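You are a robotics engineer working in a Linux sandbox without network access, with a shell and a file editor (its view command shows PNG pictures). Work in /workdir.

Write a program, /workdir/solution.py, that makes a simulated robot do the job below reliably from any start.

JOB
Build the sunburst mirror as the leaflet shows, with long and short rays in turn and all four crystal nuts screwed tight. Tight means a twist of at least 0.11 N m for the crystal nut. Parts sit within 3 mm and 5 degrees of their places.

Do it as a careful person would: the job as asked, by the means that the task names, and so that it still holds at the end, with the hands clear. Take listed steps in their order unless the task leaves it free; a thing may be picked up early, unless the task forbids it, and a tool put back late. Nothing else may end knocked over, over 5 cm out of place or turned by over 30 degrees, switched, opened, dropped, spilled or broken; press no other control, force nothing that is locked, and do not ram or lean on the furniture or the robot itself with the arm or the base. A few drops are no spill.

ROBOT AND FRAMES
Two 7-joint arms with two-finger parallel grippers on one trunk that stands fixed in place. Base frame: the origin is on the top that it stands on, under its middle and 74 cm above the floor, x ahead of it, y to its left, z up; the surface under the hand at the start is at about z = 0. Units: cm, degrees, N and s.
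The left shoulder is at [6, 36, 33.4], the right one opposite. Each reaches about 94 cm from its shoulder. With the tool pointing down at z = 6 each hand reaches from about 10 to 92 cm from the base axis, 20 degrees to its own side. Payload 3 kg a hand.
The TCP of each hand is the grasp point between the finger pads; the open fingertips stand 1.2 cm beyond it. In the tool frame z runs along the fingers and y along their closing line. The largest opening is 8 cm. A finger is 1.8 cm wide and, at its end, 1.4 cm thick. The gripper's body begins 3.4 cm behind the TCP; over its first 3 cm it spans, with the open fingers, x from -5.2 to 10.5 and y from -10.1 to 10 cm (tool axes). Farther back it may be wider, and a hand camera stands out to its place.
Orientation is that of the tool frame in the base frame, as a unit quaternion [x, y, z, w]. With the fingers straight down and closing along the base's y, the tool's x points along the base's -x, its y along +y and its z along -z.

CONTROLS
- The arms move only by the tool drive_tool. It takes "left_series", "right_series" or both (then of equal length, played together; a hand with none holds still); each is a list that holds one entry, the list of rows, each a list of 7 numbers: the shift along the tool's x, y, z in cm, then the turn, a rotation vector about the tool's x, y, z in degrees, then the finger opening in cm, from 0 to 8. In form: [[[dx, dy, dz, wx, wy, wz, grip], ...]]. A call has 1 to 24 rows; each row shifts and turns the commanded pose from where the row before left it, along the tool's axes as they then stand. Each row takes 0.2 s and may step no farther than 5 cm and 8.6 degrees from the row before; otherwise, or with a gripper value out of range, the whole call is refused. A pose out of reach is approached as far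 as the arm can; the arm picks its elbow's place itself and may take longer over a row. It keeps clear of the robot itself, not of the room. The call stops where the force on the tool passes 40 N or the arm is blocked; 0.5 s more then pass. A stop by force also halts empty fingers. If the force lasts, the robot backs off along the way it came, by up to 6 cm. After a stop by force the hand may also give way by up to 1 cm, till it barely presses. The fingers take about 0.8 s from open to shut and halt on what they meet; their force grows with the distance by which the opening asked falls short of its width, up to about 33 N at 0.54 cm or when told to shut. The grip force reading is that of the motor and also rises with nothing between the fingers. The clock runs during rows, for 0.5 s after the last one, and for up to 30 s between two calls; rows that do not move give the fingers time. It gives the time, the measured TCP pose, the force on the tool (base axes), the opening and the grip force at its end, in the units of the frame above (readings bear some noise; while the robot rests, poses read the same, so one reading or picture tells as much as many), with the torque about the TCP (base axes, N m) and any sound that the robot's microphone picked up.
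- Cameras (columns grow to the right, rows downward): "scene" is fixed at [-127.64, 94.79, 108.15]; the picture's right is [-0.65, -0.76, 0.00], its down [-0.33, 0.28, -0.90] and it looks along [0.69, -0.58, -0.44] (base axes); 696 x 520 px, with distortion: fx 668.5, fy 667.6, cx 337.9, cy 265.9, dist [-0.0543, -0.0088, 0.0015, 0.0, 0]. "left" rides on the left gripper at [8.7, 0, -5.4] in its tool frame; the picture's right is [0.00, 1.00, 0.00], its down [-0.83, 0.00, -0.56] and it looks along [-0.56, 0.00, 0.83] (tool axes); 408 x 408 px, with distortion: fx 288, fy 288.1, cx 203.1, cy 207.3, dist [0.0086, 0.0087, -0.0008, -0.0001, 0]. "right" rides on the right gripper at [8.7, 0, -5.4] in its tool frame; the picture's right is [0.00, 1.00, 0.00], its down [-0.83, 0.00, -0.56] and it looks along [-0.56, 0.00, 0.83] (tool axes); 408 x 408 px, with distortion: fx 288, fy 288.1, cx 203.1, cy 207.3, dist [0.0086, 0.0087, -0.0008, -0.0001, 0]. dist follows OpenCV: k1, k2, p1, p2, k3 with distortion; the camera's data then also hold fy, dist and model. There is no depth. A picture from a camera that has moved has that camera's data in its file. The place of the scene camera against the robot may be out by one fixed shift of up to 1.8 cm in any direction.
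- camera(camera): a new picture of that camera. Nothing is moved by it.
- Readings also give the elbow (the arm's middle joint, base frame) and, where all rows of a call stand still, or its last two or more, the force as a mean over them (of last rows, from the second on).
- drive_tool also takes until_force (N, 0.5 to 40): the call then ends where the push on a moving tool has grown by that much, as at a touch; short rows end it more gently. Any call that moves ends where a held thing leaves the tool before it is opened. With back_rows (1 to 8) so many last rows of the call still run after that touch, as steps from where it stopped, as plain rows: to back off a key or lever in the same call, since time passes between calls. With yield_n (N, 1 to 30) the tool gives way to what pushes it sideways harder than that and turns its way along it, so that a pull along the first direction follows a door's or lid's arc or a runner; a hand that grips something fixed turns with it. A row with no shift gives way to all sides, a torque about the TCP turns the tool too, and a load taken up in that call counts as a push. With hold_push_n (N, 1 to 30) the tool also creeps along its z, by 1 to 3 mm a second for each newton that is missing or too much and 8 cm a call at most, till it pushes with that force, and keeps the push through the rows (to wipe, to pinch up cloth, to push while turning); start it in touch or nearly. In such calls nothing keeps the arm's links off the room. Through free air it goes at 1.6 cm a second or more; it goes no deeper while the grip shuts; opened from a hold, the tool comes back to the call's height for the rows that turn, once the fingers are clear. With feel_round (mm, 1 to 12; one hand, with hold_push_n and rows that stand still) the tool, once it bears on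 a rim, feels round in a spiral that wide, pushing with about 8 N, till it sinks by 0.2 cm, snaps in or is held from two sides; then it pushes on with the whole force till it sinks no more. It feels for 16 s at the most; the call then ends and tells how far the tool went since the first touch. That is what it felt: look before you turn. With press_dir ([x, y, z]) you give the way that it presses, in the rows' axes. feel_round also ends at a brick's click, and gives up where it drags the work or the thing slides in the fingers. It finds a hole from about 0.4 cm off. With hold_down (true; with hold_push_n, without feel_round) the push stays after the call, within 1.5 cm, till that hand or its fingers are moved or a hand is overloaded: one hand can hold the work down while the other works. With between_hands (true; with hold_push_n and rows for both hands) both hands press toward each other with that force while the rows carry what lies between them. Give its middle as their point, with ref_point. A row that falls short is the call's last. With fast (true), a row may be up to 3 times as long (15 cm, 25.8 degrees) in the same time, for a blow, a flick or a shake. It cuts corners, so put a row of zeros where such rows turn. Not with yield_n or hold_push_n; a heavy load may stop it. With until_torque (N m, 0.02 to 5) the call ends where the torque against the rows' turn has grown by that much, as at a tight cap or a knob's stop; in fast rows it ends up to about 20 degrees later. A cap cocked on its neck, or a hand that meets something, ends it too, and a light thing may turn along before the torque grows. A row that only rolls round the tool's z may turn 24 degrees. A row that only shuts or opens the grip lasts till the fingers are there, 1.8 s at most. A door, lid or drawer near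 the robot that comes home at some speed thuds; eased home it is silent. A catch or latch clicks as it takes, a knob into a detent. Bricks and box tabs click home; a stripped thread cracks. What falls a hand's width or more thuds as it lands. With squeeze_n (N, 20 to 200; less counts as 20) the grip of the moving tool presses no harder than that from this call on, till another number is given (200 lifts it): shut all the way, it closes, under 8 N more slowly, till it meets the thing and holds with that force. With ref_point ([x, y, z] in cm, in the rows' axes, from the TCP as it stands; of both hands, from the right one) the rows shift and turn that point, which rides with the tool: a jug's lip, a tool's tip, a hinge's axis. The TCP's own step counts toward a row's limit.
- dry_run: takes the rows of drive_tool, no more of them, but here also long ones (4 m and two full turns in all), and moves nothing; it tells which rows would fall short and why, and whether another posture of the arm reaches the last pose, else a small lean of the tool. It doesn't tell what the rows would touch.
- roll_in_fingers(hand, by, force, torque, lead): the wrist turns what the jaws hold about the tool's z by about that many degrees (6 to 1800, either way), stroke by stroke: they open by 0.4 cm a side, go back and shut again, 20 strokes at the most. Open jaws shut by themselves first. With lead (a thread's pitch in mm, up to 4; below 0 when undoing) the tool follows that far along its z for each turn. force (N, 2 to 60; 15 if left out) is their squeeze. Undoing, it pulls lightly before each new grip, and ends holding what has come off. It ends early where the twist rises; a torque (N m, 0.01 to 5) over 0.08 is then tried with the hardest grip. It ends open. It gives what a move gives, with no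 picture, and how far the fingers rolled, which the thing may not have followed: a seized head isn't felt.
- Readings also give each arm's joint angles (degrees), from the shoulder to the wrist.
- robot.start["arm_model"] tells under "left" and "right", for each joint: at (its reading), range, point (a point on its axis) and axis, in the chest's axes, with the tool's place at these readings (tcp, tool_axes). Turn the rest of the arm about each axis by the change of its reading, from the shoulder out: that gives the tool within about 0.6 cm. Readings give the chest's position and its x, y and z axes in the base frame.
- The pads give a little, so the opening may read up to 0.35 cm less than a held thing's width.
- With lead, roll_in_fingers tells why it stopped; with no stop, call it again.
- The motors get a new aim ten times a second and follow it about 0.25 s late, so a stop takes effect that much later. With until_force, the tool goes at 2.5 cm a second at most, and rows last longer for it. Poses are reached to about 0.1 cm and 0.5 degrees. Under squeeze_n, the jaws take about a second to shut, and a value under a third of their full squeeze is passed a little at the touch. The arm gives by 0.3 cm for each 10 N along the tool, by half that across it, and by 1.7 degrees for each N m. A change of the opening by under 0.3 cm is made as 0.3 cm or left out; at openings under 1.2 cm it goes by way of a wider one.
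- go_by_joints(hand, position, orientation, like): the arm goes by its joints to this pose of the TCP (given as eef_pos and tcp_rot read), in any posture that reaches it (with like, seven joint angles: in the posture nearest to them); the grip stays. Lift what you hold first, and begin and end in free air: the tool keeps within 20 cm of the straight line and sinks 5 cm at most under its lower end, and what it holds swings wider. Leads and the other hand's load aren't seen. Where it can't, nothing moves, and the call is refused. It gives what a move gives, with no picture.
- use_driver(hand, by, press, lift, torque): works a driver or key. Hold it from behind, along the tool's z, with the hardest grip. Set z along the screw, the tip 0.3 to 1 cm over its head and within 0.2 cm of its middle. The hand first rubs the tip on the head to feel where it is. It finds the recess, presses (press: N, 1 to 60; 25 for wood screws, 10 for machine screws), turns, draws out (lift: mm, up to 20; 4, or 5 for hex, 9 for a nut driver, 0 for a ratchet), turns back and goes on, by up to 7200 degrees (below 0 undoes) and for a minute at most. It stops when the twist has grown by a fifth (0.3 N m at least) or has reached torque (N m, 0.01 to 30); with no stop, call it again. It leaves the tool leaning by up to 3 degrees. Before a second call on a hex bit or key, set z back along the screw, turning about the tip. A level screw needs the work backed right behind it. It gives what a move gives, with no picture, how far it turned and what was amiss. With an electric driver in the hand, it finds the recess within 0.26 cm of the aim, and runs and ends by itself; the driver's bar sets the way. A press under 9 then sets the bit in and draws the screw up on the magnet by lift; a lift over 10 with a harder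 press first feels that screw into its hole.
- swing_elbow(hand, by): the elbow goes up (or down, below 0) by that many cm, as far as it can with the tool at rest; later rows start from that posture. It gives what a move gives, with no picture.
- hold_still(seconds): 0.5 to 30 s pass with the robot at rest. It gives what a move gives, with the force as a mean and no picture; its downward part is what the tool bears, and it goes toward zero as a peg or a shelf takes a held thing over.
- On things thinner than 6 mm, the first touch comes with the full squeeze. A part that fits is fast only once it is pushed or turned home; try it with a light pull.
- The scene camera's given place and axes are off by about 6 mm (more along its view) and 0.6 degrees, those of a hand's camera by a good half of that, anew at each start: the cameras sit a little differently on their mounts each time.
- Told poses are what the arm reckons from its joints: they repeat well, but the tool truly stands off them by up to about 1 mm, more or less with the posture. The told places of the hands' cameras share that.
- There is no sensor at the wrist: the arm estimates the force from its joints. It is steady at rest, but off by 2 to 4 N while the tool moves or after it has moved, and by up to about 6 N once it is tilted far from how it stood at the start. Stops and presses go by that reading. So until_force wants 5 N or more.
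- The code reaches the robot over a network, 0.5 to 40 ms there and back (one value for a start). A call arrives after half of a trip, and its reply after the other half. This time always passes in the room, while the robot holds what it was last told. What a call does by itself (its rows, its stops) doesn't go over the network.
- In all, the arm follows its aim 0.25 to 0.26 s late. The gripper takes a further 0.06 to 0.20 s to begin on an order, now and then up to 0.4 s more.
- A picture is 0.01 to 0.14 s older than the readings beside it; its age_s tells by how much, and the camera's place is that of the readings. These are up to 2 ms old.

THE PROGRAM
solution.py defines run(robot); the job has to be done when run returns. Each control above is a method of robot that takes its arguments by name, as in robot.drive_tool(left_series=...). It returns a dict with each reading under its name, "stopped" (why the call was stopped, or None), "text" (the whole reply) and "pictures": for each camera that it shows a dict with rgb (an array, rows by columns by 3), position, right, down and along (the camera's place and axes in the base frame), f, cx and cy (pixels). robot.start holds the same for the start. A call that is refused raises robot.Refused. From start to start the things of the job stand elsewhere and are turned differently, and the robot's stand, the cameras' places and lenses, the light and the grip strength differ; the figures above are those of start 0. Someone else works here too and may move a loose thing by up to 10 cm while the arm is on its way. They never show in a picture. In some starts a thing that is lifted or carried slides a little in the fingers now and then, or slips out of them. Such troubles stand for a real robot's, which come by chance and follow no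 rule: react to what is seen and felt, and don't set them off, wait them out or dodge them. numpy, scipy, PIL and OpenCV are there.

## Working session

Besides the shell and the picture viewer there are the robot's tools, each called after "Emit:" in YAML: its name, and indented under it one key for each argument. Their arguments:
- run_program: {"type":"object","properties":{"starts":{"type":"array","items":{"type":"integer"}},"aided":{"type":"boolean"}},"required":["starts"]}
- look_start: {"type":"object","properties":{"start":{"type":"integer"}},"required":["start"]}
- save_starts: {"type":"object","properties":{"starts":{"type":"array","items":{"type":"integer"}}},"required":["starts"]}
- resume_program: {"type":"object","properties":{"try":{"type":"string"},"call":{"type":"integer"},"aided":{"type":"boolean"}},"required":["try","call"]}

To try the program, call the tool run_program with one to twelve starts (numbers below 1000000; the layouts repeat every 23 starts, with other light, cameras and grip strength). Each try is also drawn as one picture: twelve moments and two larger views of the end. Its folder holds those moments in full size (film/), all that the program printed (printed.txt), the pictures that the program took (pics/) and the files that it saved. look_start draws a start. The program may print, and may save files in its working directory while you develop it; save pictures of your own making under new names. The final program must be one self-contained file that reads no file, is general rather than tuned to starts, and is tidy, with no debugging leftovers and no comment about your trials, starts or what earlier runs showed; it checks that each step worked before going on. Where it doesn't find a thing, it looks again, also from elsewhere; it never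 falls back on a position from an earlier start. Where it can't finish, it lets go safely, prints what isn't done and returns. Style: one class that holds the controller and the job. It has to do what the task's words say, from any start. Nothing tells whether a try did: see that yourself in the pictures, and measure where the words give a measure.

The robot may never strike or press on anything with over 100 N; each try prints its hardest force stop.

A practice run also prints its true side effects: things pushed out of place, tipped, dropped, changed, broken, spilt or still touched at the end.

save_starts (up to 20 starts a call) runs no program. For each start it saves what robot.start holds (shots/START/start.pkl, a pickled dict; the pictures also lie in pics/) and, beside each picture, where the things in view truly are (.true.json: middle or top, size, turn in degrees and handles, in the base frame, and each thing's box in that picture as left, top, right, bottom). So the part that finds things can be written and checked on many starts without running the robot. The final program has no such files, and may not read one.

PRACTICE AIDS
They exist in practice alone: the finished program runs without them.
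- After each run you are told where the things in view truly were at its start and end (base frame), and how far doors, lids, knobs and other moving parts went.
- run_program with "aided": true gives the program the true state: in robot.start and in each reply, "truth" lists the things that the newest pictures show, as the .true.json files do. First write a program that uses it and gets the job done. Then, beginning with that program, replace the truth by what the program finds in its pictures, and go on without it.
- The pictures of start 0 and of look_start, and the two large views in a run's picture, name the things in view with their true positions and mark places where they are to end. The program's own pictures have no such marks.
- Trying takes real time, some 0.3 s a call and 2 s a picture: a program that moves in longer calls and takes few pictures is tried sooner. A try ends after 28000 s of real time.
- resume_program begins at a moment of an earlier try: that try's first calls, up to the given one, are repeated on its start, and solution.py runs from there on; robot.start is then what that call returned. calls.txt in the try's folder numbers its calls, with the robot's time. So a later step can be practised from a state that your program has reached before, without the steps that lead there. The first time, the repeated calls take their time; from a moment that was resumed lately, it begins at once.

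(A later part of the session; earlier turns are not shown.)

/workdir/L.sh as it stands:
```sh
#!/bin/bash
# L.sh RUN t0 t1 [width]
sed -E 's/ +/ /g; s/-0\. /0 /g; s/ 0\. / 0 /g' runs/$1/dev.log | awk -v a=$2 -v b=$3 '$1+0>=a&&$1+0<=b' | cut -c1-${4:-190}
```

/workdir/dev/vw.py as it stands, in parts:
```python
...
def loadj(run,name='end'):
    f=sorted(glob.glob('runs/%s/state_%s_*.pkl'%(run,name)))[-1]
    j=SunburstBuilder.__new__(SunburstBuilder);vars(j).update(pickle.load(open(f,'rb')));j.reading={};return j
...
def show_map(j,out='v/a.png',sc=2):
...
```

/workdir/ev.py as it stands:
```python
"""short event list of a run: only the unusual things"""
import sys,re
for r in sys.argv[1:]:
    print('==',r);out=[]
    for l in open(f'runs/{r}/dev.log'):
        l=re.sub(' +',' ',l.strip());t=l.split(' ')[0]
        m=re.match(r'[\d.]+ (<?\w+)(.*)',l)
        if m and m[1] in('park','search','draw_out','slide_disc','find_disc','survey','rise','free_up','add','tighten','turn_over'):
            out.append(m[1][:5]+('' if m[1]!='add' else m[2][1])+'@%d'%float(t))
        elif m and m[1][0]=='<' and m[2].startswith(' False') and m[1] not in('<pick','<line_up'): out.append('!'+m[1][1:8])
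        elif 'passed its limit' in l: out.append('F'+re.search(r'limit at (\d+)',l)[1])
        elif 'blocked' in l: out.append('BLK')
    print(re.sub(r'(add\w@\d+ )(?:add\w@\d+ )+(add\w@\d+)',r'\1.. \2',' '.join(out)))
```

```bash
cd /workdir && ./L.sh 017_start49 160 270 230 | grep -v '^[0-9.]* look' | head -90
```

```text
 161.3 .103 drive 2 (29.93,-39.07,6.96 y140.9 t11.8) w2.46 F [0.4, -0.7, 0.0] T 0.03 q [ 0 15 170 -47] 
 164.6 .104 drive 13 (42.01,-18.94,7.54 y69.2 t0.1) w2.46 F [-0.4, -0.9, -0.7] T -0.02 q [ 13 38 155 -24] 
 164.6 recognise short ray(40.93,-21.82,0.00 y68.8 t0.0)
 164.6 look v34
 164.6 fit short ray q0.87 n75 d [ 0.06 0.03 0 0 0 -0.4 ] (40.69,-22.35,0.00 y68.6 t0.0) 
 164.6 fit short ray q0.99 n75 d [-0.03 0 0. 0 0 -0.04] (40.70,-22.30,0.00 y68.6 t0.0) 
 164.6 fit short ray q0.55 n75 d [ 0 0.04 0 0 0 -0.13] (40.90,-21.80,0.00 y68.7 t0.0) 
 164.6 fit short ray q0.99 n75 d [-0.06 0.01 0 0 0 -0.16] (40.70,-22.30,0.00 y68.6 t0.0) 
 164.6 <recognise True cpu0
 165.8 .106 drive 2 (41.79,-19.43,3.71 y68.4 t0.1) w2.46 F [-0.2, -0.3, 0.9] T -0.05 q [ 20 25 152 -13] 
 167.7 .107 drive 7 (41.89,-19.52,1.49 y68.4 t0.1) w2.46 F [-0.4, -0.6, 0.8] T 0.02 q [ 24 18 150 -8] 
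 169.1 .108 drive 2 (41.89,-19.52,1.49 y68.4 t0.1) w0.00 F [-0.5, -0.7, 0.8] T 0.01 q [ 24 18 150 -8] 
 170.4 .109 drive 2 (41.89,-19.52,1.49 y68.4 t0.1) w2.40 F [-0.4, -0.8, 0.8] T 0.02 q [ 24 18 150 -8] 
 171.6 .110 drive 3 (41.83,-19.40,7.50 y68.4 t0.1) w2.40 F [-0.7, -1.4, 0.1] T 0.03 q [ 12 38 155 -24] 
 171.6 <pick False cpu0
 171.6 pick short ray(40.70,-22.30,0.00 y68.6 t0.0)
 171.6 turn_to (40.70,-22.30,0.00 y68.6 t0.0)
 172.7 .111 drive 2 (41.79,-19.50,7.48 y68.7 t0.2) w2.40 F [-1.3, -1.4, 0.4] T 0.05 q [ 12 38 155 -24] 
 172.7 recognise short ray(40.70,-22.30,0.00 y68.6 t0.0)
 172.7 look v35
 172.7 fit short ray q0.07 n75 d [ 0 0.25 0 0 0 0.64] (40.47,-22.21,0.00 y69.2 t0.0) 
 172.7 fit short ray q0.04 n75 d [-0.03 -0.02 0 0. 0 0.28] (40.40,-22.47,0.00 y69.5 t0.0) 
 172.7 search (40.70,-22.30,0.00 y68.6 t0.0)
 175.3 .113 drive 9 (45.36,-20.43,22.03 y21.5 t25.1) w2.40 F [-1.2, -0.7, 0.8] T -0.01 q [ 3 41 131 2] 
 176.8 .114 drive 2 (45.38,-20.44,22.02 y21.6 t24.9) w8.00 F [-1.2, -0.5, 1.1] T 0.04 q [ 3 41 131 2] 
 176.8 look v36
 176.8 fit disc q1.00 n101 d [ 0.09 -0.03 0 0 0 -0.13] (31.01,-39.58,-0.00 y88.8 t0.0) 
 176.8 <recognise False cpu1
 176.8 <pick False cpu1
 176.8 pick short ray(41.04,-29.17,0.00 y69.7 t0.0)
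 176.8 turn_to (41.04,-29.17,0.00 y69.7 t0.0)
 178.8 .116 drive 2 (45.38,-20.44,22.02 y21.6 t24.9) w2.46 F [-1.3, -0.6, 1.2] T 0.05 q [ 3 41 131 2] 
 181.4 .117 drive 10 (42.07,-26.23,7.49 y69.6 t0.3) w2.46 F [1.2, -0.8, -0.2] T 0.03 q [ 9 38 159 -38] 
 181.4 recognise short ray(41.04,-29.17,0.00 y69.7 t0.0)
 181.4 look v37
 181.4 fit short ray q0.89 n75 d [ 0.05 0.04 0 0. 0 -0.09] (41.00,-29.13,0.00 y68.9 t0.0) 
 181.4 fit short ray q0.95 n75 d [ 0.02 0 0 0. 0 0.12] (41.01,-29.11,0.00 y69.0 t0.0) 
 181.4 fit short ray q0.92 n75 d [ 0.03 0.05 0 0. 0 -0.7 ] (41.01,-29.12,0.00 y69.0 t0.0) 
 181.4 fit short ray q0.95 n75 d [ 0.01 0 0 0. 0 0.08] (41.01,-29.11,0.00 y69.0 t0.0) 
 181.4 <recognise True cpu0
 182.6 .119 drive 2 (42.20,-26.32,3.71 y69.1 t0.3) w2.46 F [0.5, -1.5, 0.7] T 0.02 q [ 18 21 156 -23] 
 184.6 .120 drive 7 (42.05,-26.31,1.50 y69.1 t0.3) w2.46 F [0.4, 0.0, 0.6] T -0.05 q [ 22 13 154 -17] 
 185.7 .121 drive 2 (42.05,-26.32,1.51 y69.1 t0.2) w1.32 F [0.6, -0.2, 1.0] T -0.06 q [ 22 15 154 -18] 
 186.9 .122 drive 3 (42.12,-26.27,3.68 y69.1 t0.2) w1.32 F [-0.7, -1.1, -0.3] T -0.2 q [ 18 22 156 -23] 
 186.9 park
 189.7 .123 drive 7 (44.82,-15.26,3.65 y28.1 t0.2) w1.32 F [-0.2, -1.4, -1.0] T -0.15 q [ 22 18 146 21] 
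 189.7 look v38
 189.7 measure_held v38
 189.7 fit short ray q0.93 n44 d [0 -0.03 0 0.01 -0.19 -0.53] (42.20,-16.70,2.15 y27.6 t0.3) 
 190.8 .125 drive 2 (44.84,-15.38,2.49 y28.2 t0.5) w1.32 F [-0.1, -0.5, -0.2] T -0.09 q [ 24 17 145 21] 
 192.5 .126 drive 6 (44.82,-15.20,1.51 y28.6 t0.2) w1.32 F [0.3, -0.5, 0.9] T -0.08 q [ 26 14 144 23] 
 193.7 .127 drive 2 (44.77,-15.30,1.41 y28.6 t0.2) w2.42 F [0.2, -0.9, 0.1] T -0.09 q [ 26 14 144 23] 
 194.8 .128 drive 3 (44.76,-15.32,6.48 y28.6 t0.2) w2.42 F [-0.2, -0.4, -0.3] T -0.02 q [ 17 23 147 16] 
 194.8 pick long ray(37.50,-23.73,0.00 y91.9 t0.0)
 194.8 turn_to (37.50,-23.73,0.00 y91.9 t0.0)
 197.9 .129 drive 12 (37.44,-20.60,7.47 y91.9 t0.2) w2.42 F [0.1, -0.1, -0.5] T -0.08 q [ 7 42 164 -50] 
 197.9 recognise long ray(37.50,-23.73,0.00 y91.9 t0.0)
 197.9 look v39
 197.9 fit long ray q1.00 n75 d [ 0.03 0.04 0 0 0 0.16] (37.23,-24.14,0.00 y91.7 t0.0) 
 197.9 fit long ray q1.00 n75 d [ 0.01 0 0 0 0 0.01] (37.23,-24.12,0.00 y91.7 t0.0) 
 197.9 fit long ray q0.35 n75 d [ 0.03 -0.02 0 0. 0 1.65] (37.52,-23.70,0.00 y93.6 t0.0) 
 197.9 fit long ray q0.59 n75 d [-0.02 -0.08 0 0 0. 0.26] (37.62,-24.11,0.00 y93.9 t0.0) 
 197.9 <recognise True cpu0
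 199.1 .131 drive 2 (37.14,-21.08,3.68 y91.5 t0.5) w2.42 F [-0.5, -0.4, 0.8] T 0.13 q [ 16 21 160 -32] 
 201.1 .132 drive 7 (37.15,-21.06,1.49 y91.9 t0.0) w2.42 F [0.2, -1.0, -0.2] T 0.08 q [ 21 12 157 -22] 
 202.6 .133 drive 2 (37.15,-21.07,1.48 y91.9 t0.0) w1.32 F [0.1, -0.9, -0.2] T 0.09 q [ 21 12 157 -22] 
 203.8 .134 drive 3 (37.10,-21.12,3.66 y91.9 t0.0) w1.32 F [0.2, -0.7, -0.4] T -0.07 q [ 16 22 160 -31] 
 203.8 park
 206.1 .135 drive 5 (38.39,-12.44,3.74 y60.9 t0.3) w1.32 F [0.7, -0.8, -0.9] T -0.04 q [ 20 21 152 2] 
 206.1 look v40
 206.1 measure_held v40
 206.1 fit long ray q0.86 n42 d [ 0.01 0 -0.01 -0.02 0.5 -0.18] (36.90,-15.12,2.26 y60.7 t0.8) 
 207.2 .137 drive 2 (38.36,-12.56,2.45 y60.9 t0.7) w1.32 F [0.8, -0.4, -0.5] T 0.03 q [ 22 17 151 5] 
 208.8 .138 drive 5 (38.27,-12.52,1.52 y60.9 t0.7) w1.32 F [1.2, -0.9, -0.5] T 0.03 q [ 24 14 150 7] 
 209.9 .139 drive 2 (38.26,-12.52,1.52 y60.9 t0.7) w2.42 F [1.2, -0.9, -0.3] T 0.04 q [ 24 14 150 7] 
 211.3 .140 drive 4 (38.34,-12.52,6.58 y60.9 t0.7) w2.42 F [-1.4, -0.1, -0.9] T -0.19 q [ 14 30 155 -5] 
 211.3 slide_disc
 212.5 .141 drive 2 (38.34,-12.52,6.57 y60.9 t0.7) w2.02 F [-1.4, -0.2, -1.0] T -0.18 q [ 14 30 155 -5] 
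 217.8 .142 drive 23 (36.80,-39.44,9.49 y-82.9 t12.2) w2.02 F [0.0, 0.2, -0.6] T -0.06 q [ -4 12 168 45] 
 217.8 look v41
 217.8 fit disc q1.00 n267 d [-0.07 0.08 -0.01 0 -0.02 0.17] (30.93,-39.65,-0.01 y88.9 t0.0) 
 218.9 .144 drive 2 (36.51,-38.75,5.55 y-82.7 t11.9) w2.02 F [-0.8, 0.2, -0.8] T -0.01 q [ 6 14 166 36] 
 220.6 .145 drive 6 (36.45,-38.30,3.63 y-82.7 t11.8) w2.02 F [-0.8, -0.2, -0.3] T 0.06 q [ 11 20 164 32] 
 221.9 .146 drive 2 (36.46,-38.29,3.63 y-83.2 t11.8) w0.43 F [-0.1, -0.1, 0.2] T 0.1 q [ 11 20 164 32] 
 225.8 .147 drive 23 (48.27,-37.01,3.68 y-83.4 t11.9) w0.44 F [2.5, 0.0, -0.3] T -0.03 q [ 20 9 147 51] stopped in row 17 (right hand): the force on the tool passed its limit at 42 N (the readings are from after the stop); the com
 226.9 .148 drive 2 (48.16,-37.03,3.68 y-83.4 t11.9) w2.04 F [-0.8, 0.1, -0.1] T -0.03 q [ 20 9 148 51] 
 228.1 .149 drive 3 (48.17,-38.34,9.55 y-83.4 t11.9) w2.04 F [-0.6, -1.5, -1.3] T -0.03 q [ 9 5 150 55] 
 228.1 find_disc
 231.7 .150 drive 15 (47.79,-38.69,21.95 y-3.7 t25.1) w2.04 F [-1.1, -1.0, -1.2] T -0.01 q [ 2 6 132 0] 
 233.3 .151 drive 2 (47.79,-38.70,21.95 y-3.7 t25.1) w8.00 F [-1.1, -0.8, -1.3] T 0.02 q [ 2 6 132 0] 
```

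View /workdir/runs/017_start49/film.png

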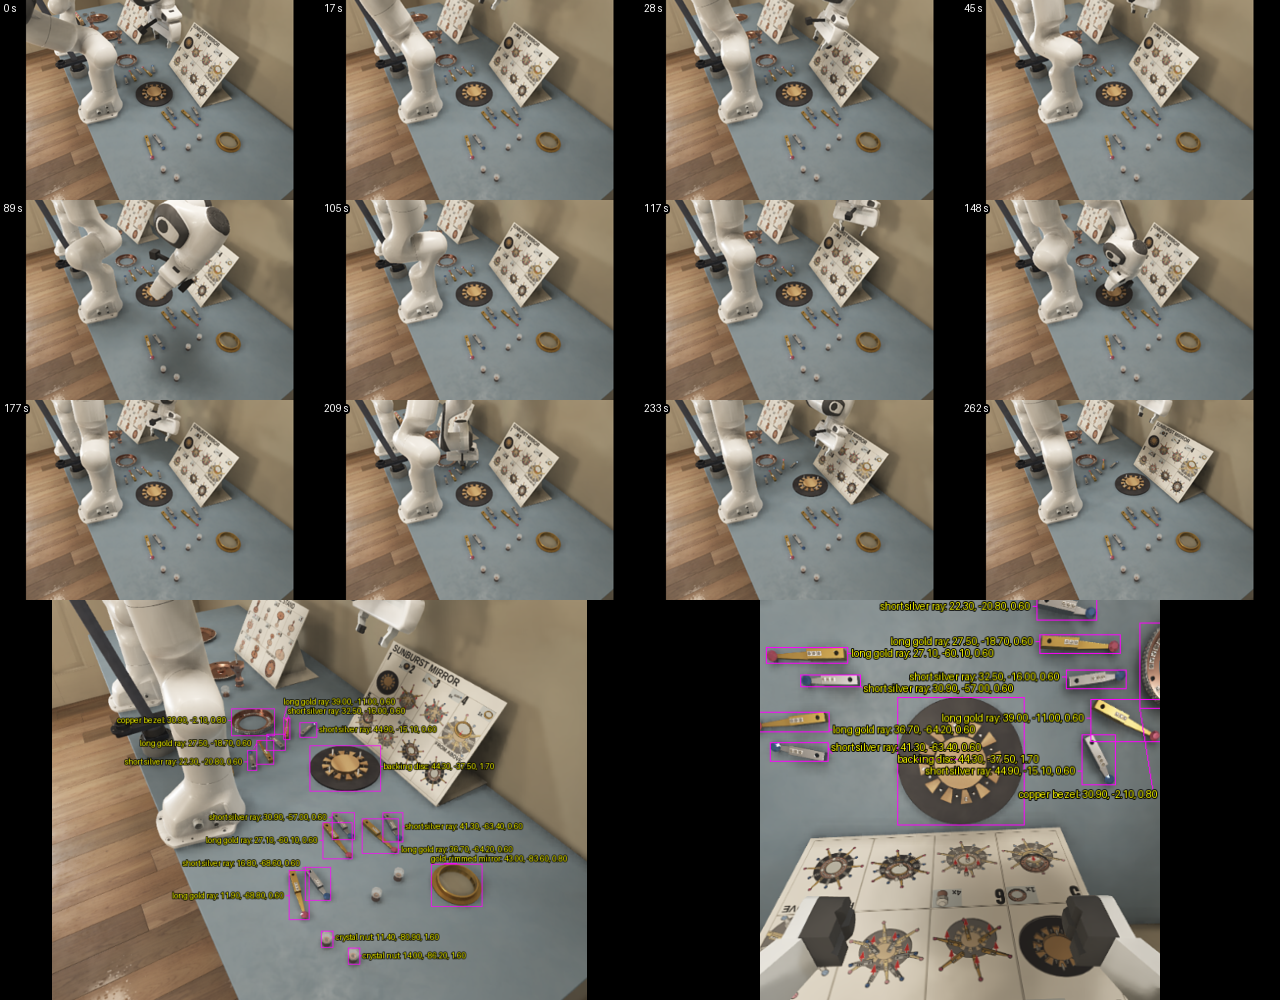

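```bash
cd /workdir && export OMP_NUM_THREADS=1 OPENBLAS_NUM_THREADS=1 && ./L.sh 017_start49 0 160 200 | grep -v '^[0-9.]* look' | grep -v ' fit ' | head -70 | cut -c1-150; cat > /tmp/m.py <<'E'
__name__='x'
exec(open('dev/vw.py').read())
j=loadj(sys.argv[1],sys.argv[2] if len(sys.argv)>2 else 'end');show_map(j);print(j.tone)
E
python /tmp/m.py 017_start49 survey
```

```text
 1.2 .1 drive 3 (56.68,-3.47,32.00 y-0.1 t0.0) w8.00 F [0.2, 1.6, -0.5] T 0.01 q [17 5 98 39] 
 2.1 .2 drive 2 (32.65,-44.39,33.19 y-0.1 t0.2) w8.00 F [-0.1, 0.1, 0.0] T 0.01 q [-54 -19 161 -2] 
 4.1 .3 go_by (39.96,35.99,45.04 y0.2 t24.8) w8.00 F [1.1, 0.5, -0.8] T -0.01 q [-23 0 122 0] 
 6.0 .4 go_by (39.95,-36.00,44.99 y-0.2 t24.8) w8.00 F [-0.5, 0.1, -1.0] T -0.05 q [-23 0 122 0] 
 6.0 look v0
 6.0 look v1
 7.9 .7 go_by (36.76,-21.59,44.95 y25.1 t25.1) w8.00 F [-0.1, -0.7, 0.4] T -0.14 q [-22 1 122 0] 
 7.9 look v2
 9.5 .9 go_by (39.98,-36.02,44.96 y-0.2 t25.0) w8.00 F [-0.6, -0.9, -1.0] T -0.16 q [-23 0 122 0] 
 11.0 .10 go_by (36.82,21.58,45.00 y-25.0 t25.1) w8.00 F [1.1, 1.1, -1.4] T 0.11 q [-22 1 122 0] 
 11.0 look v3
 12.6 .12 go_by (40.00,36.01,44.99 y0.2 t25.0) w8.00 F [1.0, 1.1, -1.3] T 0.04 q [-23 0 122 0] 
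 14.7 .13 go_by (27.83,-9.97,44.98 y50.1 t24.8) w8.00 F [0.3, -1.0, -0.6] T -0.05 q [-23 1 122 0] 
 14.7 look v4
 17.1 .15 go_by (39.96,-36.07,44.97 y-0.2 t25.0) w8.00 F [-1.7, 0.0, -0.7] T 0.01 q [-22 0 122 0] 
 18.7 .16 go_by (37.96,35.97,61.99 y0.2 t24.8) w8.00 F [-0.1, 2.5, -0.9] T 0.1 q [-18 0 92 0] 
 18.7 survey
 19.7 .17 drive 2 (39.98,-36.02,44.97 y-0.1 t25.0) w8.00 F [-1.6, 0.1, -0.8] T 0.03 q [-22 0 122 0] 
 22.6 .18 go_by (12.19,-71.51,31.00 y-80.1 t27.1) w8.00 F [-0.2, -0.9, 0.0] T 0.05 q [-14 -3 135 1] 
 23.7 .19 hold_ (12.24,-71.50,31.01 y-80.0 t27.2) w8.00 F [0.0, -0.9, 0.0] T 0.08 q [-14 -3 135 1] 
 23.7 look v5
 25.4 .21 go_by (30.11,-62.71,30.99 y-48.0 t26.9) w8.00 F [-1.9, -0.2, -0.9] T -0.1 q [-14 -1 135 0] 
 26.4 .22 hold_ (30.09,-62.76,30.98 y-48.0 t26.9) w8.00 F [-1.6, 0.0, -0.8] T -0.11 q [-14 -1 135 0] 
 26.4 look v6
 28.3 .24 go_by (40.57,-45.92,30.98 y-15.7 t26.9) w8.00 F [-1.7, -0.5, -0.3] T -0.05 q [-14 0 135 0] 
 29.3 .25 hold_ (40.57,-45.92,30.98 y-15.9 t26.9) w8.00 F [-1.6, -0.4, -0.4] T -0.04 q [-14 0 135 0] 
 29.3 look v7
 31.2 .27 go_by (40.58,-26.10,30.97 y16.2 t26.8) w8.00 F [-1.1, -0.3, 0.1] T -0.05 q [-14 2 135 -1] 
 32.2 .28 hold_ (40.57,-26.09,30.97 y16.2 t26.9) w8.00 F [-1.1, -0.3, 0.1] T -0.06 q [-14 2 135 0] 
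 32.2 look v8
 34.0 .30 go_by (30.06,-9.21,30.98 y48.0 t26.8) w8.00 F [-0.7, -1.0, -0.4] T -0.18 q [-14 2 135 0] 
 35.0 .31 hold_ (30.11,-9.25,30.99 y47.9 t26.8) w8.00 F [-0.7, -1.1, -0.2] T -0.18 q [-14 2 135 0] 
 35.0 look v9
 36.8 .33 go_by (13.42,-0.76,30.96 y78.2 t26.8) w8.00 F [0.9, -1.7, 0.4] T -0.08 q [-14 4 135 -1] 
 37.9 .34 hold_ (13.47,-0.77,30.96 y78.2 t26.8) w8.00 F [0.9, -1.7, 0.5] T -0.08 q [-14 4 135 -1] 
 37.9 look v10
 39.4 .36 go_by (23.80,12.86,33.94 y70.0 t15.2) w8.00 F [0.2, -0.4, -1.1] T 0.05 q [ 4 1 110 0] 
 40.4 .37 hold_ (23.76,12.83,33.95 y70.0 t15.0) w8.00 F [0.1, -0.6, -0.9] T 0.06 q [ 4 1 110 0] 
 40.4 look v11
 42.1 .39 go_by (44.63,-1.26,33.96 y41.7 t15.1) w8.00 F [-0.1, -0.7, -1.0] T -0.23 q [ 4 -11 110 0] 
 43.1 .40 hold_ (44.58,-1.22,33.97 y41.8 t15.0) w8.00 F [-0.1, -0.6, -0.8] T -0.2 q [ 4 -11 110 0] 
 43.1 look v12
 45.2 .42 go_by (56.39,-23.45,34.01 y13.8 t14.9) w8.00 F [-1.2, 0.6, -0.1] T 0.02 q [ 4 -9 110 0] 
 46.3 .43 hold_ (56.39,-23.45,34.00 y13.9 t14.9) w8.00 F [-1.2, 0.6, 0.0] T 0.02 q [ 4 -9 110 0] 
 46.3 look v13
 48.3 .45 go_by (56.41,-48.63,34.00 y-14.2 t15.2) w8.00 F [-1.0, -0.4, -1.0] T -0.1 q [ 4 -9 110 0] 
 49.3 .46 hold_ (56.43,-48.59,33.99 y-14.1 t15.2) w8.00 F [-1.2, -0.4, -1.1] T -0.09 q [ 4 -9 110 0] 
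 49.3 look v14
 52.0 .48 go_by (44.69,-70.75,33.99 y-42.1 t14.9) w8.00 F [-0.6, -1.1, 0.6] T -0.2 q [ 4 -8 110 0] 
 53.0 .49 hold_ (44.69,-70.75,34.00 y-42.1 t14.9) w8.00 F [-0.5, -1.0, 0.6] T -0.18 q [ 4 -8 110 0] 
 53.0 look v15
 54.8 .51 go_by (25.37,-84.21,33.95 y-68.1 t15.1) w8.00 F [-1.3, -1.1, 0.0] T -0.05 q [ 4 -6 110 0] 
 55.8 .52 hold_ (25.50,-84.18,33.99 y-67.9 t15.1) w8.00 F [-0.7, -0.9, 0.0] T -0.04 q [ 4 -6 110 0] 
 55.8 look v16
 58.1 .54 go_by (19.49,-69.43,31.03 y-68.0 t26.9) w8.00 F [-0.9, -1.3, -1.2] T -0.06 q [-14 -3 135 0] 
 89.0 .55 drive 2 (19.49,-69.43,31.03 y-68.0 t26.8) w8.00 F [-0.9, -1.3, -1.2] T -0.06 q [-14 -3 135 0] 
 90.3 .56 go_by (12.21,-71.48,30.99 y-80.0 t27.1) w8.00 F [-0.4, -0.2, 0.2] T 0.04 q [-14 -4 135 1] 
 91.3 .57 hold_ (12.23,-71.48,30.98 y-80.0 t27.1) w8.00 F [-0.4, -0.3, 0.2] T 0.03 q [-14 -4 135 1] 
 91.3 look v17
 93.4 .59 go_by (30.14,-62.76,30.99 y-7.8 t27.2) w8.00 F [-1.5, 0.1, -1.2] T -0.04 q [-17 -1 139 -27] 
 94.4 .60 hold_ (30.11,-62.78,30.98 y-7.9 t27.2) w8.00 F [-1.6, 0.2, -1.1] T 0.0 q [-17 -1 139 -27] 
 94.4 look v18
 96.3 .62 go_by (40.60,-45.91,31.01 y23.9 t27.2) w8.00 F [-1.1, -0.8, -0.8] T -0.07 q [-17 0 139 -27] 
 97.3 .63 hold_ (40.59,-45.94,31.02 y23.9 t27.2) w8.00 F [-1.1, -0.7, -0.7] T -0.09 q [-17 0 139 -27] 
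 97.3 look v19
 99.0 .65 go_by (40.57,-26.02,31.02 y55.7 t27.3) w8.00 F [-0.1, 0.0, -0.2] T -0.06 q [-17 1 139 -27] 
 100.0 .66 hold_ (40.58,-26.08,31.05 y55.7 t27.2) w8.00 F [-0.1, 0.0, -0.3] T -0.06 q [-17 0 139 -27] 
 100.0 look v20
 101.8 .68 go_by (29.99,-9.24,30.92 y88.1 t27.2) w8.00 F [0.7, -1.1, 1.4] T -0.05 q [-17 0 139 -27] 
 102.8 .69 hold_ (30.04,-9.28,30.94 y88.0 t27.1) w8.00 F [0.8, -1.3, 1.0] T -0.05 q [-17 0 139 -27] 
[0.04 0.04 5.49]
```

View /workdir/v/a.png

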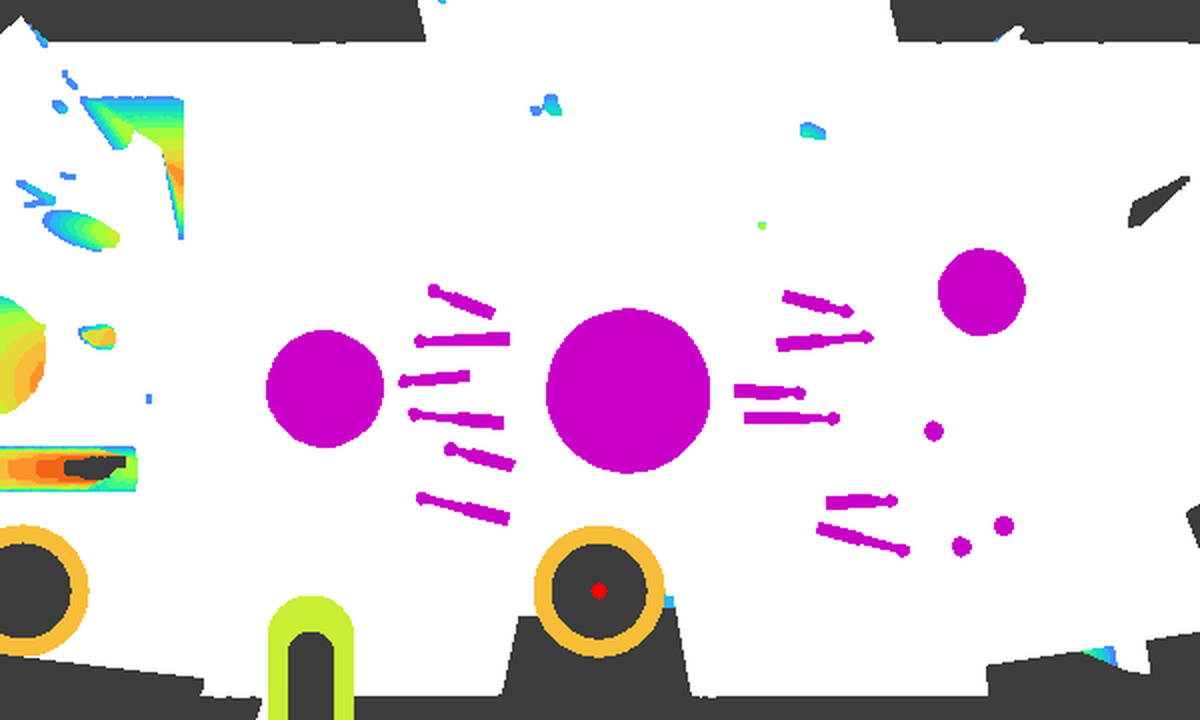

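```bash
cd /workdir && export OMP_NUM_THREADS=1 OPENBLAS_NUM_THREADS=1 && python dev/vw.py 017_start49 0 1 2 5 6 7 8 9 12 13 14 15 raw
```

```text
(no output)
```

View /workdir/v/a.png

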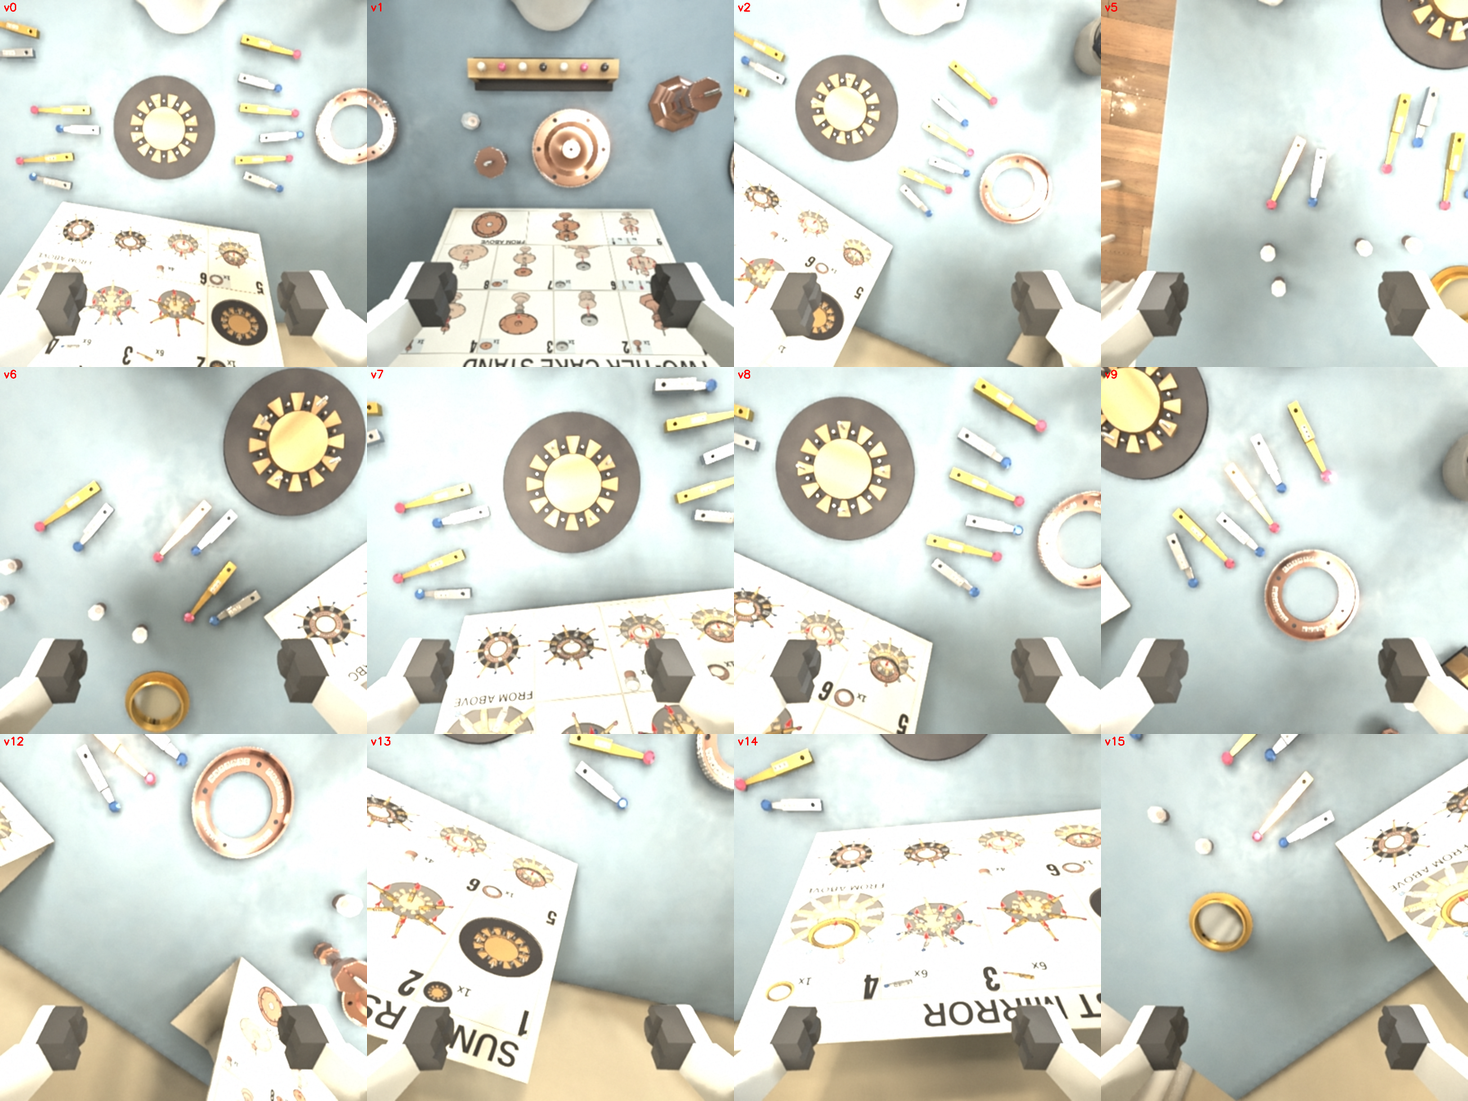

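```bash
cd /workdir && for s in 25 35 39 40 43 44 38 46 51 55 59; do python ev.py 017_start$s | fold -w 250; done; grep -c "left the tool" runs/017_*/dev.log; ls shots | wc -l
```

```text
== 017_start25
surve@9 rise@89 park@106 park@122 park@137 park@155 park@172 park@188 slide@196 find_@219 addl@238 .. addl@278 rise@278 addl@308 rise@308 addl@342 addl@360 rise@360 park@383 adds@418 .. adds@479 rise@479 adds@511 rise@511 adds@542 rise@542 addm@590 r
ise@590 addb@630 addn@649 rise@649 !turn_nu addn@824 rise@824 !turn_nu !check_s !put_in addn@879 rise@879 !turn_nu addn@1068 rise@1068 park@1094 !turn_nu tight@1262 !tighten tight@1311 !tighten tight@1352 !tighten tight@1399 !turn_nu !tighten tight@1
407 tight@1424 tight@1441 tight@1458 !turn_nu !tighten tight@1467 tight@1483 tight@1501 tight@1518 !turn_nu !tighten tight@1526 tight@1543 tight@1560 tight@1577 !turn_nu !tighten tight@1585 tight@1602 tight@1619 tight@1636 !turn_nu !tighten tight@164
4 tight@1661 tight@1678 tight@1695 !turn_nu !tighten
== 017_start35
surve@9 rise@95 park@119 searc@123 park@136 searc@156 !recogni park@171 rise@185 park@202 rise@215 park@232 rise@245 park@264 searc@269 park@282 slide@290 find_@317 addl@337 addl@362 rise@362 addl@391 rise@391 addl@427 rise@427 addl@460 rise@460 addl
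@496 rise@496 free_@508 draw_@508 searc@523 park@536 searc@561 rise@580 rise@625 rise@666
== 017_start39
surve@7 BLK BLK park@114 park@133 park@150 park@165 park@181 free_@189 free_@189 !clear_a draw_@189 searc@203 park@216 park@232 slide@243 find_@263 park@276 addl@301 .. addl@359 rise@359 addl@392 rise@392 park@412 addl@444 rise@444 free_@456 !free_up
== 017_start40
surve@8 BLK BLK park@112 park@130 rise@140 park@157 rise@167 park@183 rise@194 park@211 rise@221 park@238 rise@258 park@276 slide@291 find_@315 addl@335 rise@335 addl@367 rise@367 addl@397 rise@397 addl@428 rise@428 !sink !sink !sink park@507 F47 fin
d_@514 searc@525 rise@540 rise@582 free_@606 !free_up
== 017_start43
surve@7 rise@92 park@114 park@132 rise@139 park@157 rise@167 park@184 slide@197 find_@221 addl@239 addl@261 rise@261 addl@288 rise@288 addl@317 rise@317 addl@352 rise@352 free_@362 park@373 rise@382 free_@390 draw_@390 searc@403 addl@427 rise@427 fre
e_@440 draw_@440 searc@456 rise@462 adds@489 .. adds@526 !sink adds@555 rise@555 searc@577 rise@591 rise@631 searc@643 rise@657 rise@696 !recogni rise@738 searc@751 rise@764 !recogni rise@803 searc@816 rise@830 !recogni rise@868 searc@881 rise@895 !r
ecogni rise@934 searc@947 rise@960 !recogni rise@1002 searc@1015 rise@1029 !recogni rise@1069 searc@1081 rise@1095 !recogni rise@1135 searc@1149 rise@1162 !recogni rise@1204 searc@1216 rise@1230 !recogni rise@1270 searc@1283 rise@1296 !recogni rise@1
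336 searc@1349 rise@1363 !recogni rise@1403 searc@1416 rise@1430 !recogni rise@1469 searc@1481 rise@1495 !recogni
== 017_start44
surve@8 rise@95 park@116 park@133 searc@144 !recogni park@157 rise@171 park@191 park@208 slide@219 find_@240 addl@259 addl@301 rise@301 addl@334 rise@334 !sink addl@388 rise@388 addl@419 free_@419 draw_@419 searc@440 rise@448 addl@482 rise@482 free_@
495 draw_@495 searc@510 park@525 adds@559 .. adds@616 rise@616 adds@654 rise@654 free_@666 draw_@666 F40 searc@681 free_@687 draw_@687 searc@707 free_@717 draw_@717 F59 searc@728 adds@767 free_@767 draw_@767 searc@787 free_@798 draw_@798 searc@815 fr
ee_@825 draw_@825 searc@840 free_@850 draw_@850 searc@868 free_@878 draw_@878 searc@897 free_@906 draw_@906 searc@924 free_@935 draw_@935 searc@952 free_@962 draw_@962 searc@978 free_@984 draw_@984 searc@999 free_@1005 draw_@1005 F40 searc@1019 free_
@1025 draw_@1025 searc@1041 park@1057 addm@1092 rise@1092 searc@1121 addb@1147 rise@1147 addn@1180 !turn_nu addn@1337 rise@1337 searc@1366 rise@1379 rise@1421 searc@1443 rise@1456 rise@1501 !recogni rise@1547 searc@1568 rise@1580 rise@1623 rise@1670
== 017_start38
surve@8 rise@87 park@104 park@120 park@139 park@158 rise@171 park@192 slide@206 find_@232 addl@250 addl@276 rise@276 addl@312 rise@312 addl@345 rise@345 addl@387 free_@387 draw_@387 F48 searc@401 addl@431 rise@431 free_@450 park@461 free_@469 draw_@4
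69 searc@482 park@495 adds@528 .. adds@566 rise@566 adds@597 rise@597 adds@629 rise@629 adds@668 rise@668 free_@681 draw_@681 F50 searc@692 free_@697 draw_@697 searc@710 addm@749 rise@749 addb@788 addn@807 rise@807 !turn_nu addn@987 rise@987 !turn_nu
 addn@1160 rise@1160 !turn_nu addn@1334 rise@1334 !turn_nu tight@1511 !tighten tight@1561 !tighten tight@1604 !tighten tight@1646 !tighten tight@1693 tight@1713 tight@1731 tight@1748 rise@1766
== 017_start46
surve@9 park@99 park@116 park@134 park@151 rise@162 park@179 rise@190 free_@203 draw_@203 searc@220 park@235 searc@239 park@255 slide@268 find_@293 addl@311 rise@311 addl@343 addl@361 rise@361 addl@391 rise@391 addl@422 rise@422 addl@459 rise@459 par
k@483 adds@514 rise@514 adds@554 rise@554 !sink !sink !sink park@616 find_@623 adds@647 rise@647 adds@675 rise@675 adds@712 rise@712 adds@752 rise@752 free_@766 draw_@766 F40 searc@777 park@792 addm@833 rise@833 addb@877 addn@896 rise@896 !turn_nu ad
dn@1067 rise@1067 !turn_nu addn@1258 rise@1258 !turn_nu addn@1443 rise@1443 !turn_nu tight@1629 !tighten tight@1679 !tighten tight@1716 !tighten tight@1768 !tighten tight@1817 tight@1836 tight@1854 tight@1872 rise@1892
== 017_start51
surve@9 rise@90 park@108 park@124 searc@135 !recogni park@149 park@166 slide@175 find_@197 addl@217 .. addl@257 rise@257 addl@285 rise@285 addl@321 rise@321 addl@358 rise@358 free_@370 draw_@370 searc@385 adds@409 adds@431 rise@431 adds@458 adds@477 
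rise@477 adds@513 rise@513 adds@552 rise@552 free_@564 draw_@564 F40 searc@576 park@590 addm@618 rise@618 addb@653 !sink addn@679 rise@679 !turn_nu addn@856 rise@856 !turn_nu addn@1033 rise@1033 !turn_nu addn@1206 rise@1206 park@1232 !turn_nu tight@1
406 !tighten tight@1458 !tighten tight@1500 !tighten tight@1548 !tighten tight@1595 tight@1615 tight@1633 tight@1651 rise@1669
== 017_start55
surve@8 rise@89 park@107 park@124 park@143 park@160 rise@168 park@185 rise@195 park@211 slide@222 find_@248 addl@267 addl@291 rise@291 searc@311 !recogni addl@337 rise@337 addl@371 rise@371 addl@401 rise@401 addl@441 rise@441 park@466 adds@498 rise@4
98 adds@534 rise@534 adds@563 rise@563 adds@592 rise@592 adds@621 rise@621 park@643 adds@673 rise@673 free_@685 draw_@685 F41 searc@696 park@710 addm@738 rise@738 addb@781 addn@802 rise@802 !turn_nu addn@982 rise@982 !turn_nu addn@1151 rise@1151 !tur
n_nu addn@1338 rise@1338 !turn_nu tight@1522 !tighten tight@1575 !tighten tight@1616 !tighten tight@1664 !tighten tight@1711 tight@1730 tight@1749 tight@1767 rise@1784
== 017_start59
surve@9 park@98 park@114 park@130 park@148 park@164 slide@173 find_@194 park@208 addl@234 .. addl@292 rise@292 addl@320 rise@320 addl@357 rise@357 free_@372 draw_@372 F50 searc@386 park@399 adds@430 rise@430 adds@464 adds@483 rise@483 adds@511 rise@5
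11 adds@545 free_@546 draw_@546 searc@559 adds@583 rise@583 free_@595 draw_@595 F63 searc@607 park@622 addm@653 rise@653 addb@693 !sink !sink !sink park@768 find_@777 addn@801 rise@801 !turn_nu addn@976 rise@976 !turn_nu addn@1144 rise@1144 !turn_nu 
addn@1329 rise@1329 park@1350 !turn_nu tight@1521 !tighten tight@1572 !tighten tight@1614 !tighten tight@1656 !tighten tight@1703 !tighten tight@1723 !tighten tight@1743 !tighten tight@1764 tight@1782 !tighten tight@1801 tight@1820 tight@1838 tight@1
855 rise@1872
runs/017_start25/dev.log:0
runs/017_start35/dev.log:3
runs/017_start38/dev.log:0
runs/017_start39/dev.log:0
runs/017_start40/dev.log:0
runs/017_start43/dev.log:1
runs/017_start44/dev.log:2
runs/017_start46/dev.log:1
runs/017_start49/dev.log:0
runs/017_start51/dev.log:0
runs/017_start55/dev.log:0
runs/017_start59/dev.log:0
23
```

```bash
cd /workdir && echo 25; ./L.sh 017_start25 824 880 250 | grep -v '^[0-9.]* look' | tail -32 | cut -c1-330; echo 35; ./L.sh 017_start35 496 565 170 | grep -v '^[0-9.]* look' | grep -v 'fit long' | tail -30
```

```text
25
 852.0 fit disc q0.39 n129 d [-0.05 -0.05 0.01 0 0.01 0.33] (34.66,-4.03,0.01 y58.3 t0.0) 
 852.0 fit disc q0.72 n116 d [ 0.06 0.12 0.03 0.02 -0.01 0.31] (34.97,-3.86,0.03 y58.3 t0.0) 
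 852.0 fit disc q0.76 n111 d [-0.27 0.15 0.01 0.01 0 0.54] (34.98,-3.79,0.01 y58.5 t0.0) 
 854.0 .487 drive 2 (29.49,-2.26,7.00 y95.7 t0.4) w1.97 F [-0.6, 1.5, -0.2] T 0.16 q [ 16 40 152 -16] 
 854.0 line_up (-1.48,5.51,2.63 y105.0 t0.0) 1.3000000000000005 0.12
 854.0 look v127
 854.0 measure_held v127
 854.0 fit nut q0.97 n37 d [ 0.03 0 0.02 0.29 0.09 0.09] (29.46,-2.25,4.07 y163.2 t0.2) 
 854.0 fit disc q0.71 n103 d [ 0.04 0.03 0.04 0.02 -0.01 0.12] (34.97,-3.82,0.04 y58.4 t0.0) 
 854.0 fit disc q0.78 n100 d [-0.33 0.06 0.02 0.01 0 0.31] (34.96,-3.77,0.02 y58.6 t0.0) 
 854.0 fit disc q0.56 n101 d [-0.14 -0.23 -0.02 -0.01 -0.01 -0.25] (34.91,-3.75,-0.02 y58.0 t0.0) 
 854.0 fit disc q0.50 n113 d [-0.06 -0.16 -0.02 -0.01 0 -0.08] (34.67,-3.98,-0.02 y58.2 t0.0) 
 854.0 fit disc q0.55 n115 d [ 0.14 -0.08 0 0 0 -0.78] (34.90,-4.13,0.00 y57.5 t0.0) 
 854.0 fit disc q0.39 n104 d [0.15 0.03 0.04 0.02 0.01 0.26] (35.21,-4.08,0.04 y58.5 t0.0) 
 854.0 fit disc q0.29 n98 d [-0.01 0.03 0.01 0 0.01 0.25] (35.34,-3.87,0.01 y58.5 t0.0) 
 854.0 sink (-1.48,5.51,2.63 y105.0 t0.0)
 857.1 .489 drive 8 (29.52,-2.15,6.19 y96.2 t0.4) w1.97 F [0.1, -1.3, -0.9] T -0.01 q [ 18 37 151 -14] stopped in row 8 (right hand): the force on the tool changed by as much as was asked; the commanded pose now lies on the row's line, as far along a
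 857.1 turn_nut nut(29.46,-2.25,4.07 y163.2 t0.2) 5
 877.1 .490 roll_ (29.38,-2.05,6.11 y86.5 t0.5) w0.00 F [0.1, 0.8, 0.3] T 0.16 q [ 14 -3 153 -34] the grip shut on nothing | fingers rolled: 190.0 strokes: 2 stopped: the grip shut on nothing
 877.1 <turn_nut False cpu0
 878.5 .491 drive 2 (29.38,-2.05,6.11 y86.5 t0.5) w3.40 F [0.1, 0.8, 0.2] T 0.16 q [ 14 -3 153 -34] 
 879.8 .492 drive 4 (29.40,-2.11,11.09 y86.5 t0.5) w3.40 F [-0.5, 1.7, -2.8] T -0.02 q [ 4 -4 154 -32] 
 879.8 check_seated nut(29.46,-2.25,4.07 y163.2 t0.2)
 879.8 look v128
 879.8 fit disc q0.89 n131 d [-0.09 -0.1 0.01 0 0 0.51] (35.00,-3.90,0.01 y59.1 t0.0) 
 879.8 fit nut q0.50 n58 d [-0.05 0.09 0 0 0 -0.1 ] (29.54,-2.44,2.63 y164.0 t0.0) 
 879.8 <check_seated False cpu0
 879.8 <put_in False cpu3
 879.8 add nut
 879.8 pick nut(14.48,-73.24,0.00 y4.1 t0.0)
 879.8 turn_to (14.48,-73.24,0.00 y4.1 t0.0)
 879.8 rise
35
 530.4 <recognise True cpu0
 531.5 .332 drive 2 (17.25,-14.24,3.81 y72.0 t21.8) w2.39 F [-0.3, 0.4, -0.1] T -0.07 q [ 7 12 167 0] 
 533.5 .333 drive 7 (17.17,-15.00,1.69 y71.8 t22.0) w2.39 F [-1.1, 0.3, 0.0] T 0.17 q [ 13 9 167 5] 
 534.8 .334 drive 2 (17.17,-15.00,1.69 y71.8 t22.0) w1.31 F [-1.0, -0.1, 0.2] T 0.16 q [ 13 9 167 5] 
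 536.3 .335 drive 4 (17.28,-14.11,3.95 y72.2 t21.9) w1.31 F [-1.1, -0.6, -1.9] T -0.06 q [ 7 13 167 1] 
 536.3 put_in
 536.3 park
 539.8 .336 drive 11 (37.99,-24.50,3.92 y-5.0 t22.0) w1.31 F [-1.1, 0.9, -2.0] T 0.01 q [ 15 -7 151 7] 
 539.8 look v79
 539.8 measure_held v79
 540.9 .338 drive 2 (37.94,-24.33,2.69 y-5.0 t22.0) w1.31 F [-0.4, 0.4, -0.8] T 0.05 q [ 18 -6 151 6] 
 542.6 .339 drive 6 (38.03,-24.41,1.70 y-5.0 t22.0) w1.31 F [-1.2, -0.3, 0.4] T -0.02 q [ 20 -6 150 5] 
 543.8 .340 drive 2 (38.03,-24.41,1.58 y-5.0 t22.0) w2.41 F [-0.8, -0.6, -1.1] T -0.04 q [ 20 -6 150 5] 
 545.1 .341 drive 4 (38.02,-24.40,6.63 y-5.0 t22.0) w2.41 F [0.4, 1.0, -4.3] T -0.1 q [ 10 -8 152 9] 
 545.1 pick long ray(34.88,-24.12,0.00 y-5.0 t0.0)
 545.1 turn_to (34.88,-24.12,0.00 y-5.0 t0.0)
 546.8 .342 drive 5 (37.89,-24.38,7.47 y-4.9 t0.0) w2.41 F [0.4, 0.2, 0.5] T -0.18 q [ 3 -9 166 23] 
 546.8 recognise long ray(34.88,-24.12,0.00 y-5.0 t0.0)
 546.8 look v80
 546.8 <recognise True cpu0
 547.9 .344 drive 2 (37.93,-24.31,3.69 y-4.9 t0.0) w2.41 F [0.4, -1.3, 1.7] T -0.05 q [ 13 -3 164 16] 
 549.9 .345 drive 7 (37.97,-24.42,1.53 y-4.9 t0.1) w2.41 F [0.0, 0.4, 0.4] T -0.08 q [ 18 1 163 15] 
 551.0 .346 drive 2 (37.97,-24.42,1.53 y-5.4 t0.0) w1.33 F [-0.3, 0.4, 0.5] T -0.09 q [ 18 1 163 15] 
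 552.1 .347 drive 3 (37.92,-24.41,3.70 y-4.9 t0.1) w1.33 F [0.0, 0.1, -1.7] T -0.16 q [ 13 -3 164 16] 
 552.1 put_in
 557.6 .348 drive 24 (38.24,-16.42,3.94 y162.4 t0.3) w1.33 F [0.1, -0.5, 0.7] T -0.19 q [ 18 23 156 -103] 
 560.4 .349 drive 12 (37.75,-12.63,4.06 y-120.4 t0.0) w0.00 F [0.6, -0.9, -0.8] T -0.03 q [ 23 38 151 -164] stopped in row 12 (right hand): the held thing left the tool; 
 561.6 .350 drive 3 (37.76,-12.63,8.07 y-120.7 t0.1) w0.00 F [0.9, -0.5, -1.5] T -0.12 q [ 15 53 155 -176] 
 561.6 search (39.31,-9.98,2.52 y-120.4 t0.0)
 562.6 .351 swing (37.76,-12.60,8.06 y-120.7 t0.0) w0.00 F [0.9, 1.4, 0.2] T -0.03 q [ 12 43 156 -184] | right hand out of reach, approached as far as the arm can: row 1
```

```bash
cd /workdir && export OMP_NUM_THREADS=1 OPENBLAS_NUM_THREADS=1 && ./L.sh 017_start25 846 853 250 | cut -c1-200 | head -30; python dev/vw.py 017_start25 125 126 127 128
```

```text
 851.1 .484 drive 24 (28.14,-3.80,9.31 y95.2 t0.3) w1.97 F [-1.3, 0.0, 1.3] T 0.11 q [ 9 52 157 -25] 
 852.0 .485 drive 2 (29.37,-1.95,7.31 y95.3 t0.2) w1.97 F [-0.2, -0.2, -0.1] T -0.03 q [ 16 41 151 -16] 
 852.0 line_up (-1.48,5.51,2.63 y105.0 t0.0) 1.8500000000000005 0.4
 852.0 look v126
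 852.0 measure_held v126
 852.0 fit nut q0.95 n37 d [0 0.01 0.02 0.21 0.1 -0.04] (29.36,-1.97,4.36 y162.7 t0.3) 
 852.0 fit disc q0.65 n120 d [-0.09 -0.13 -0.03 -0.02 -0.01 0.07] (34.91,-3.77,-0.03 y58.0 t0.0) 
 852.0 fit disc q0.43 n101 d [-0.14 -0.02 -0.01 -0.01 0.01 -0.22] (35.01,-3.42,-0.01 y57.7 t0.0) 
 852.0 fit disc q0.36 n101 d [-0.02 -0.09 -0.03 -0.01 -0.01 -0.25] (34.73,-3.34,-0.03 y57.7 t0.0) 
 852.0 fit disc q0.28 n120 d [ 0.02 -0.06 -0.03 -0.01 0 0.25] (34.52,-3.63,-0.03 y58.2 t0.0) 
 852.0 fit disc q0.39 n129 d [-0.05 -0.05 0.01 0 0.01 0.33] (34.66,-4.03,0.01 y58.3 t0.0) 
 852.0 fit disc q0.72 n116 d [ 0.06 0.12 0.03 0.02 -0.01 0.31] (34.97,-3.86,0.03 y58.3 t0.0) 
 852.0 fit disc q0.76 n111 d [-0.27 0.15 0.01 0.01 0 0.54] (34.98,-3.79,0.01 y58.5 t0.0) 
```

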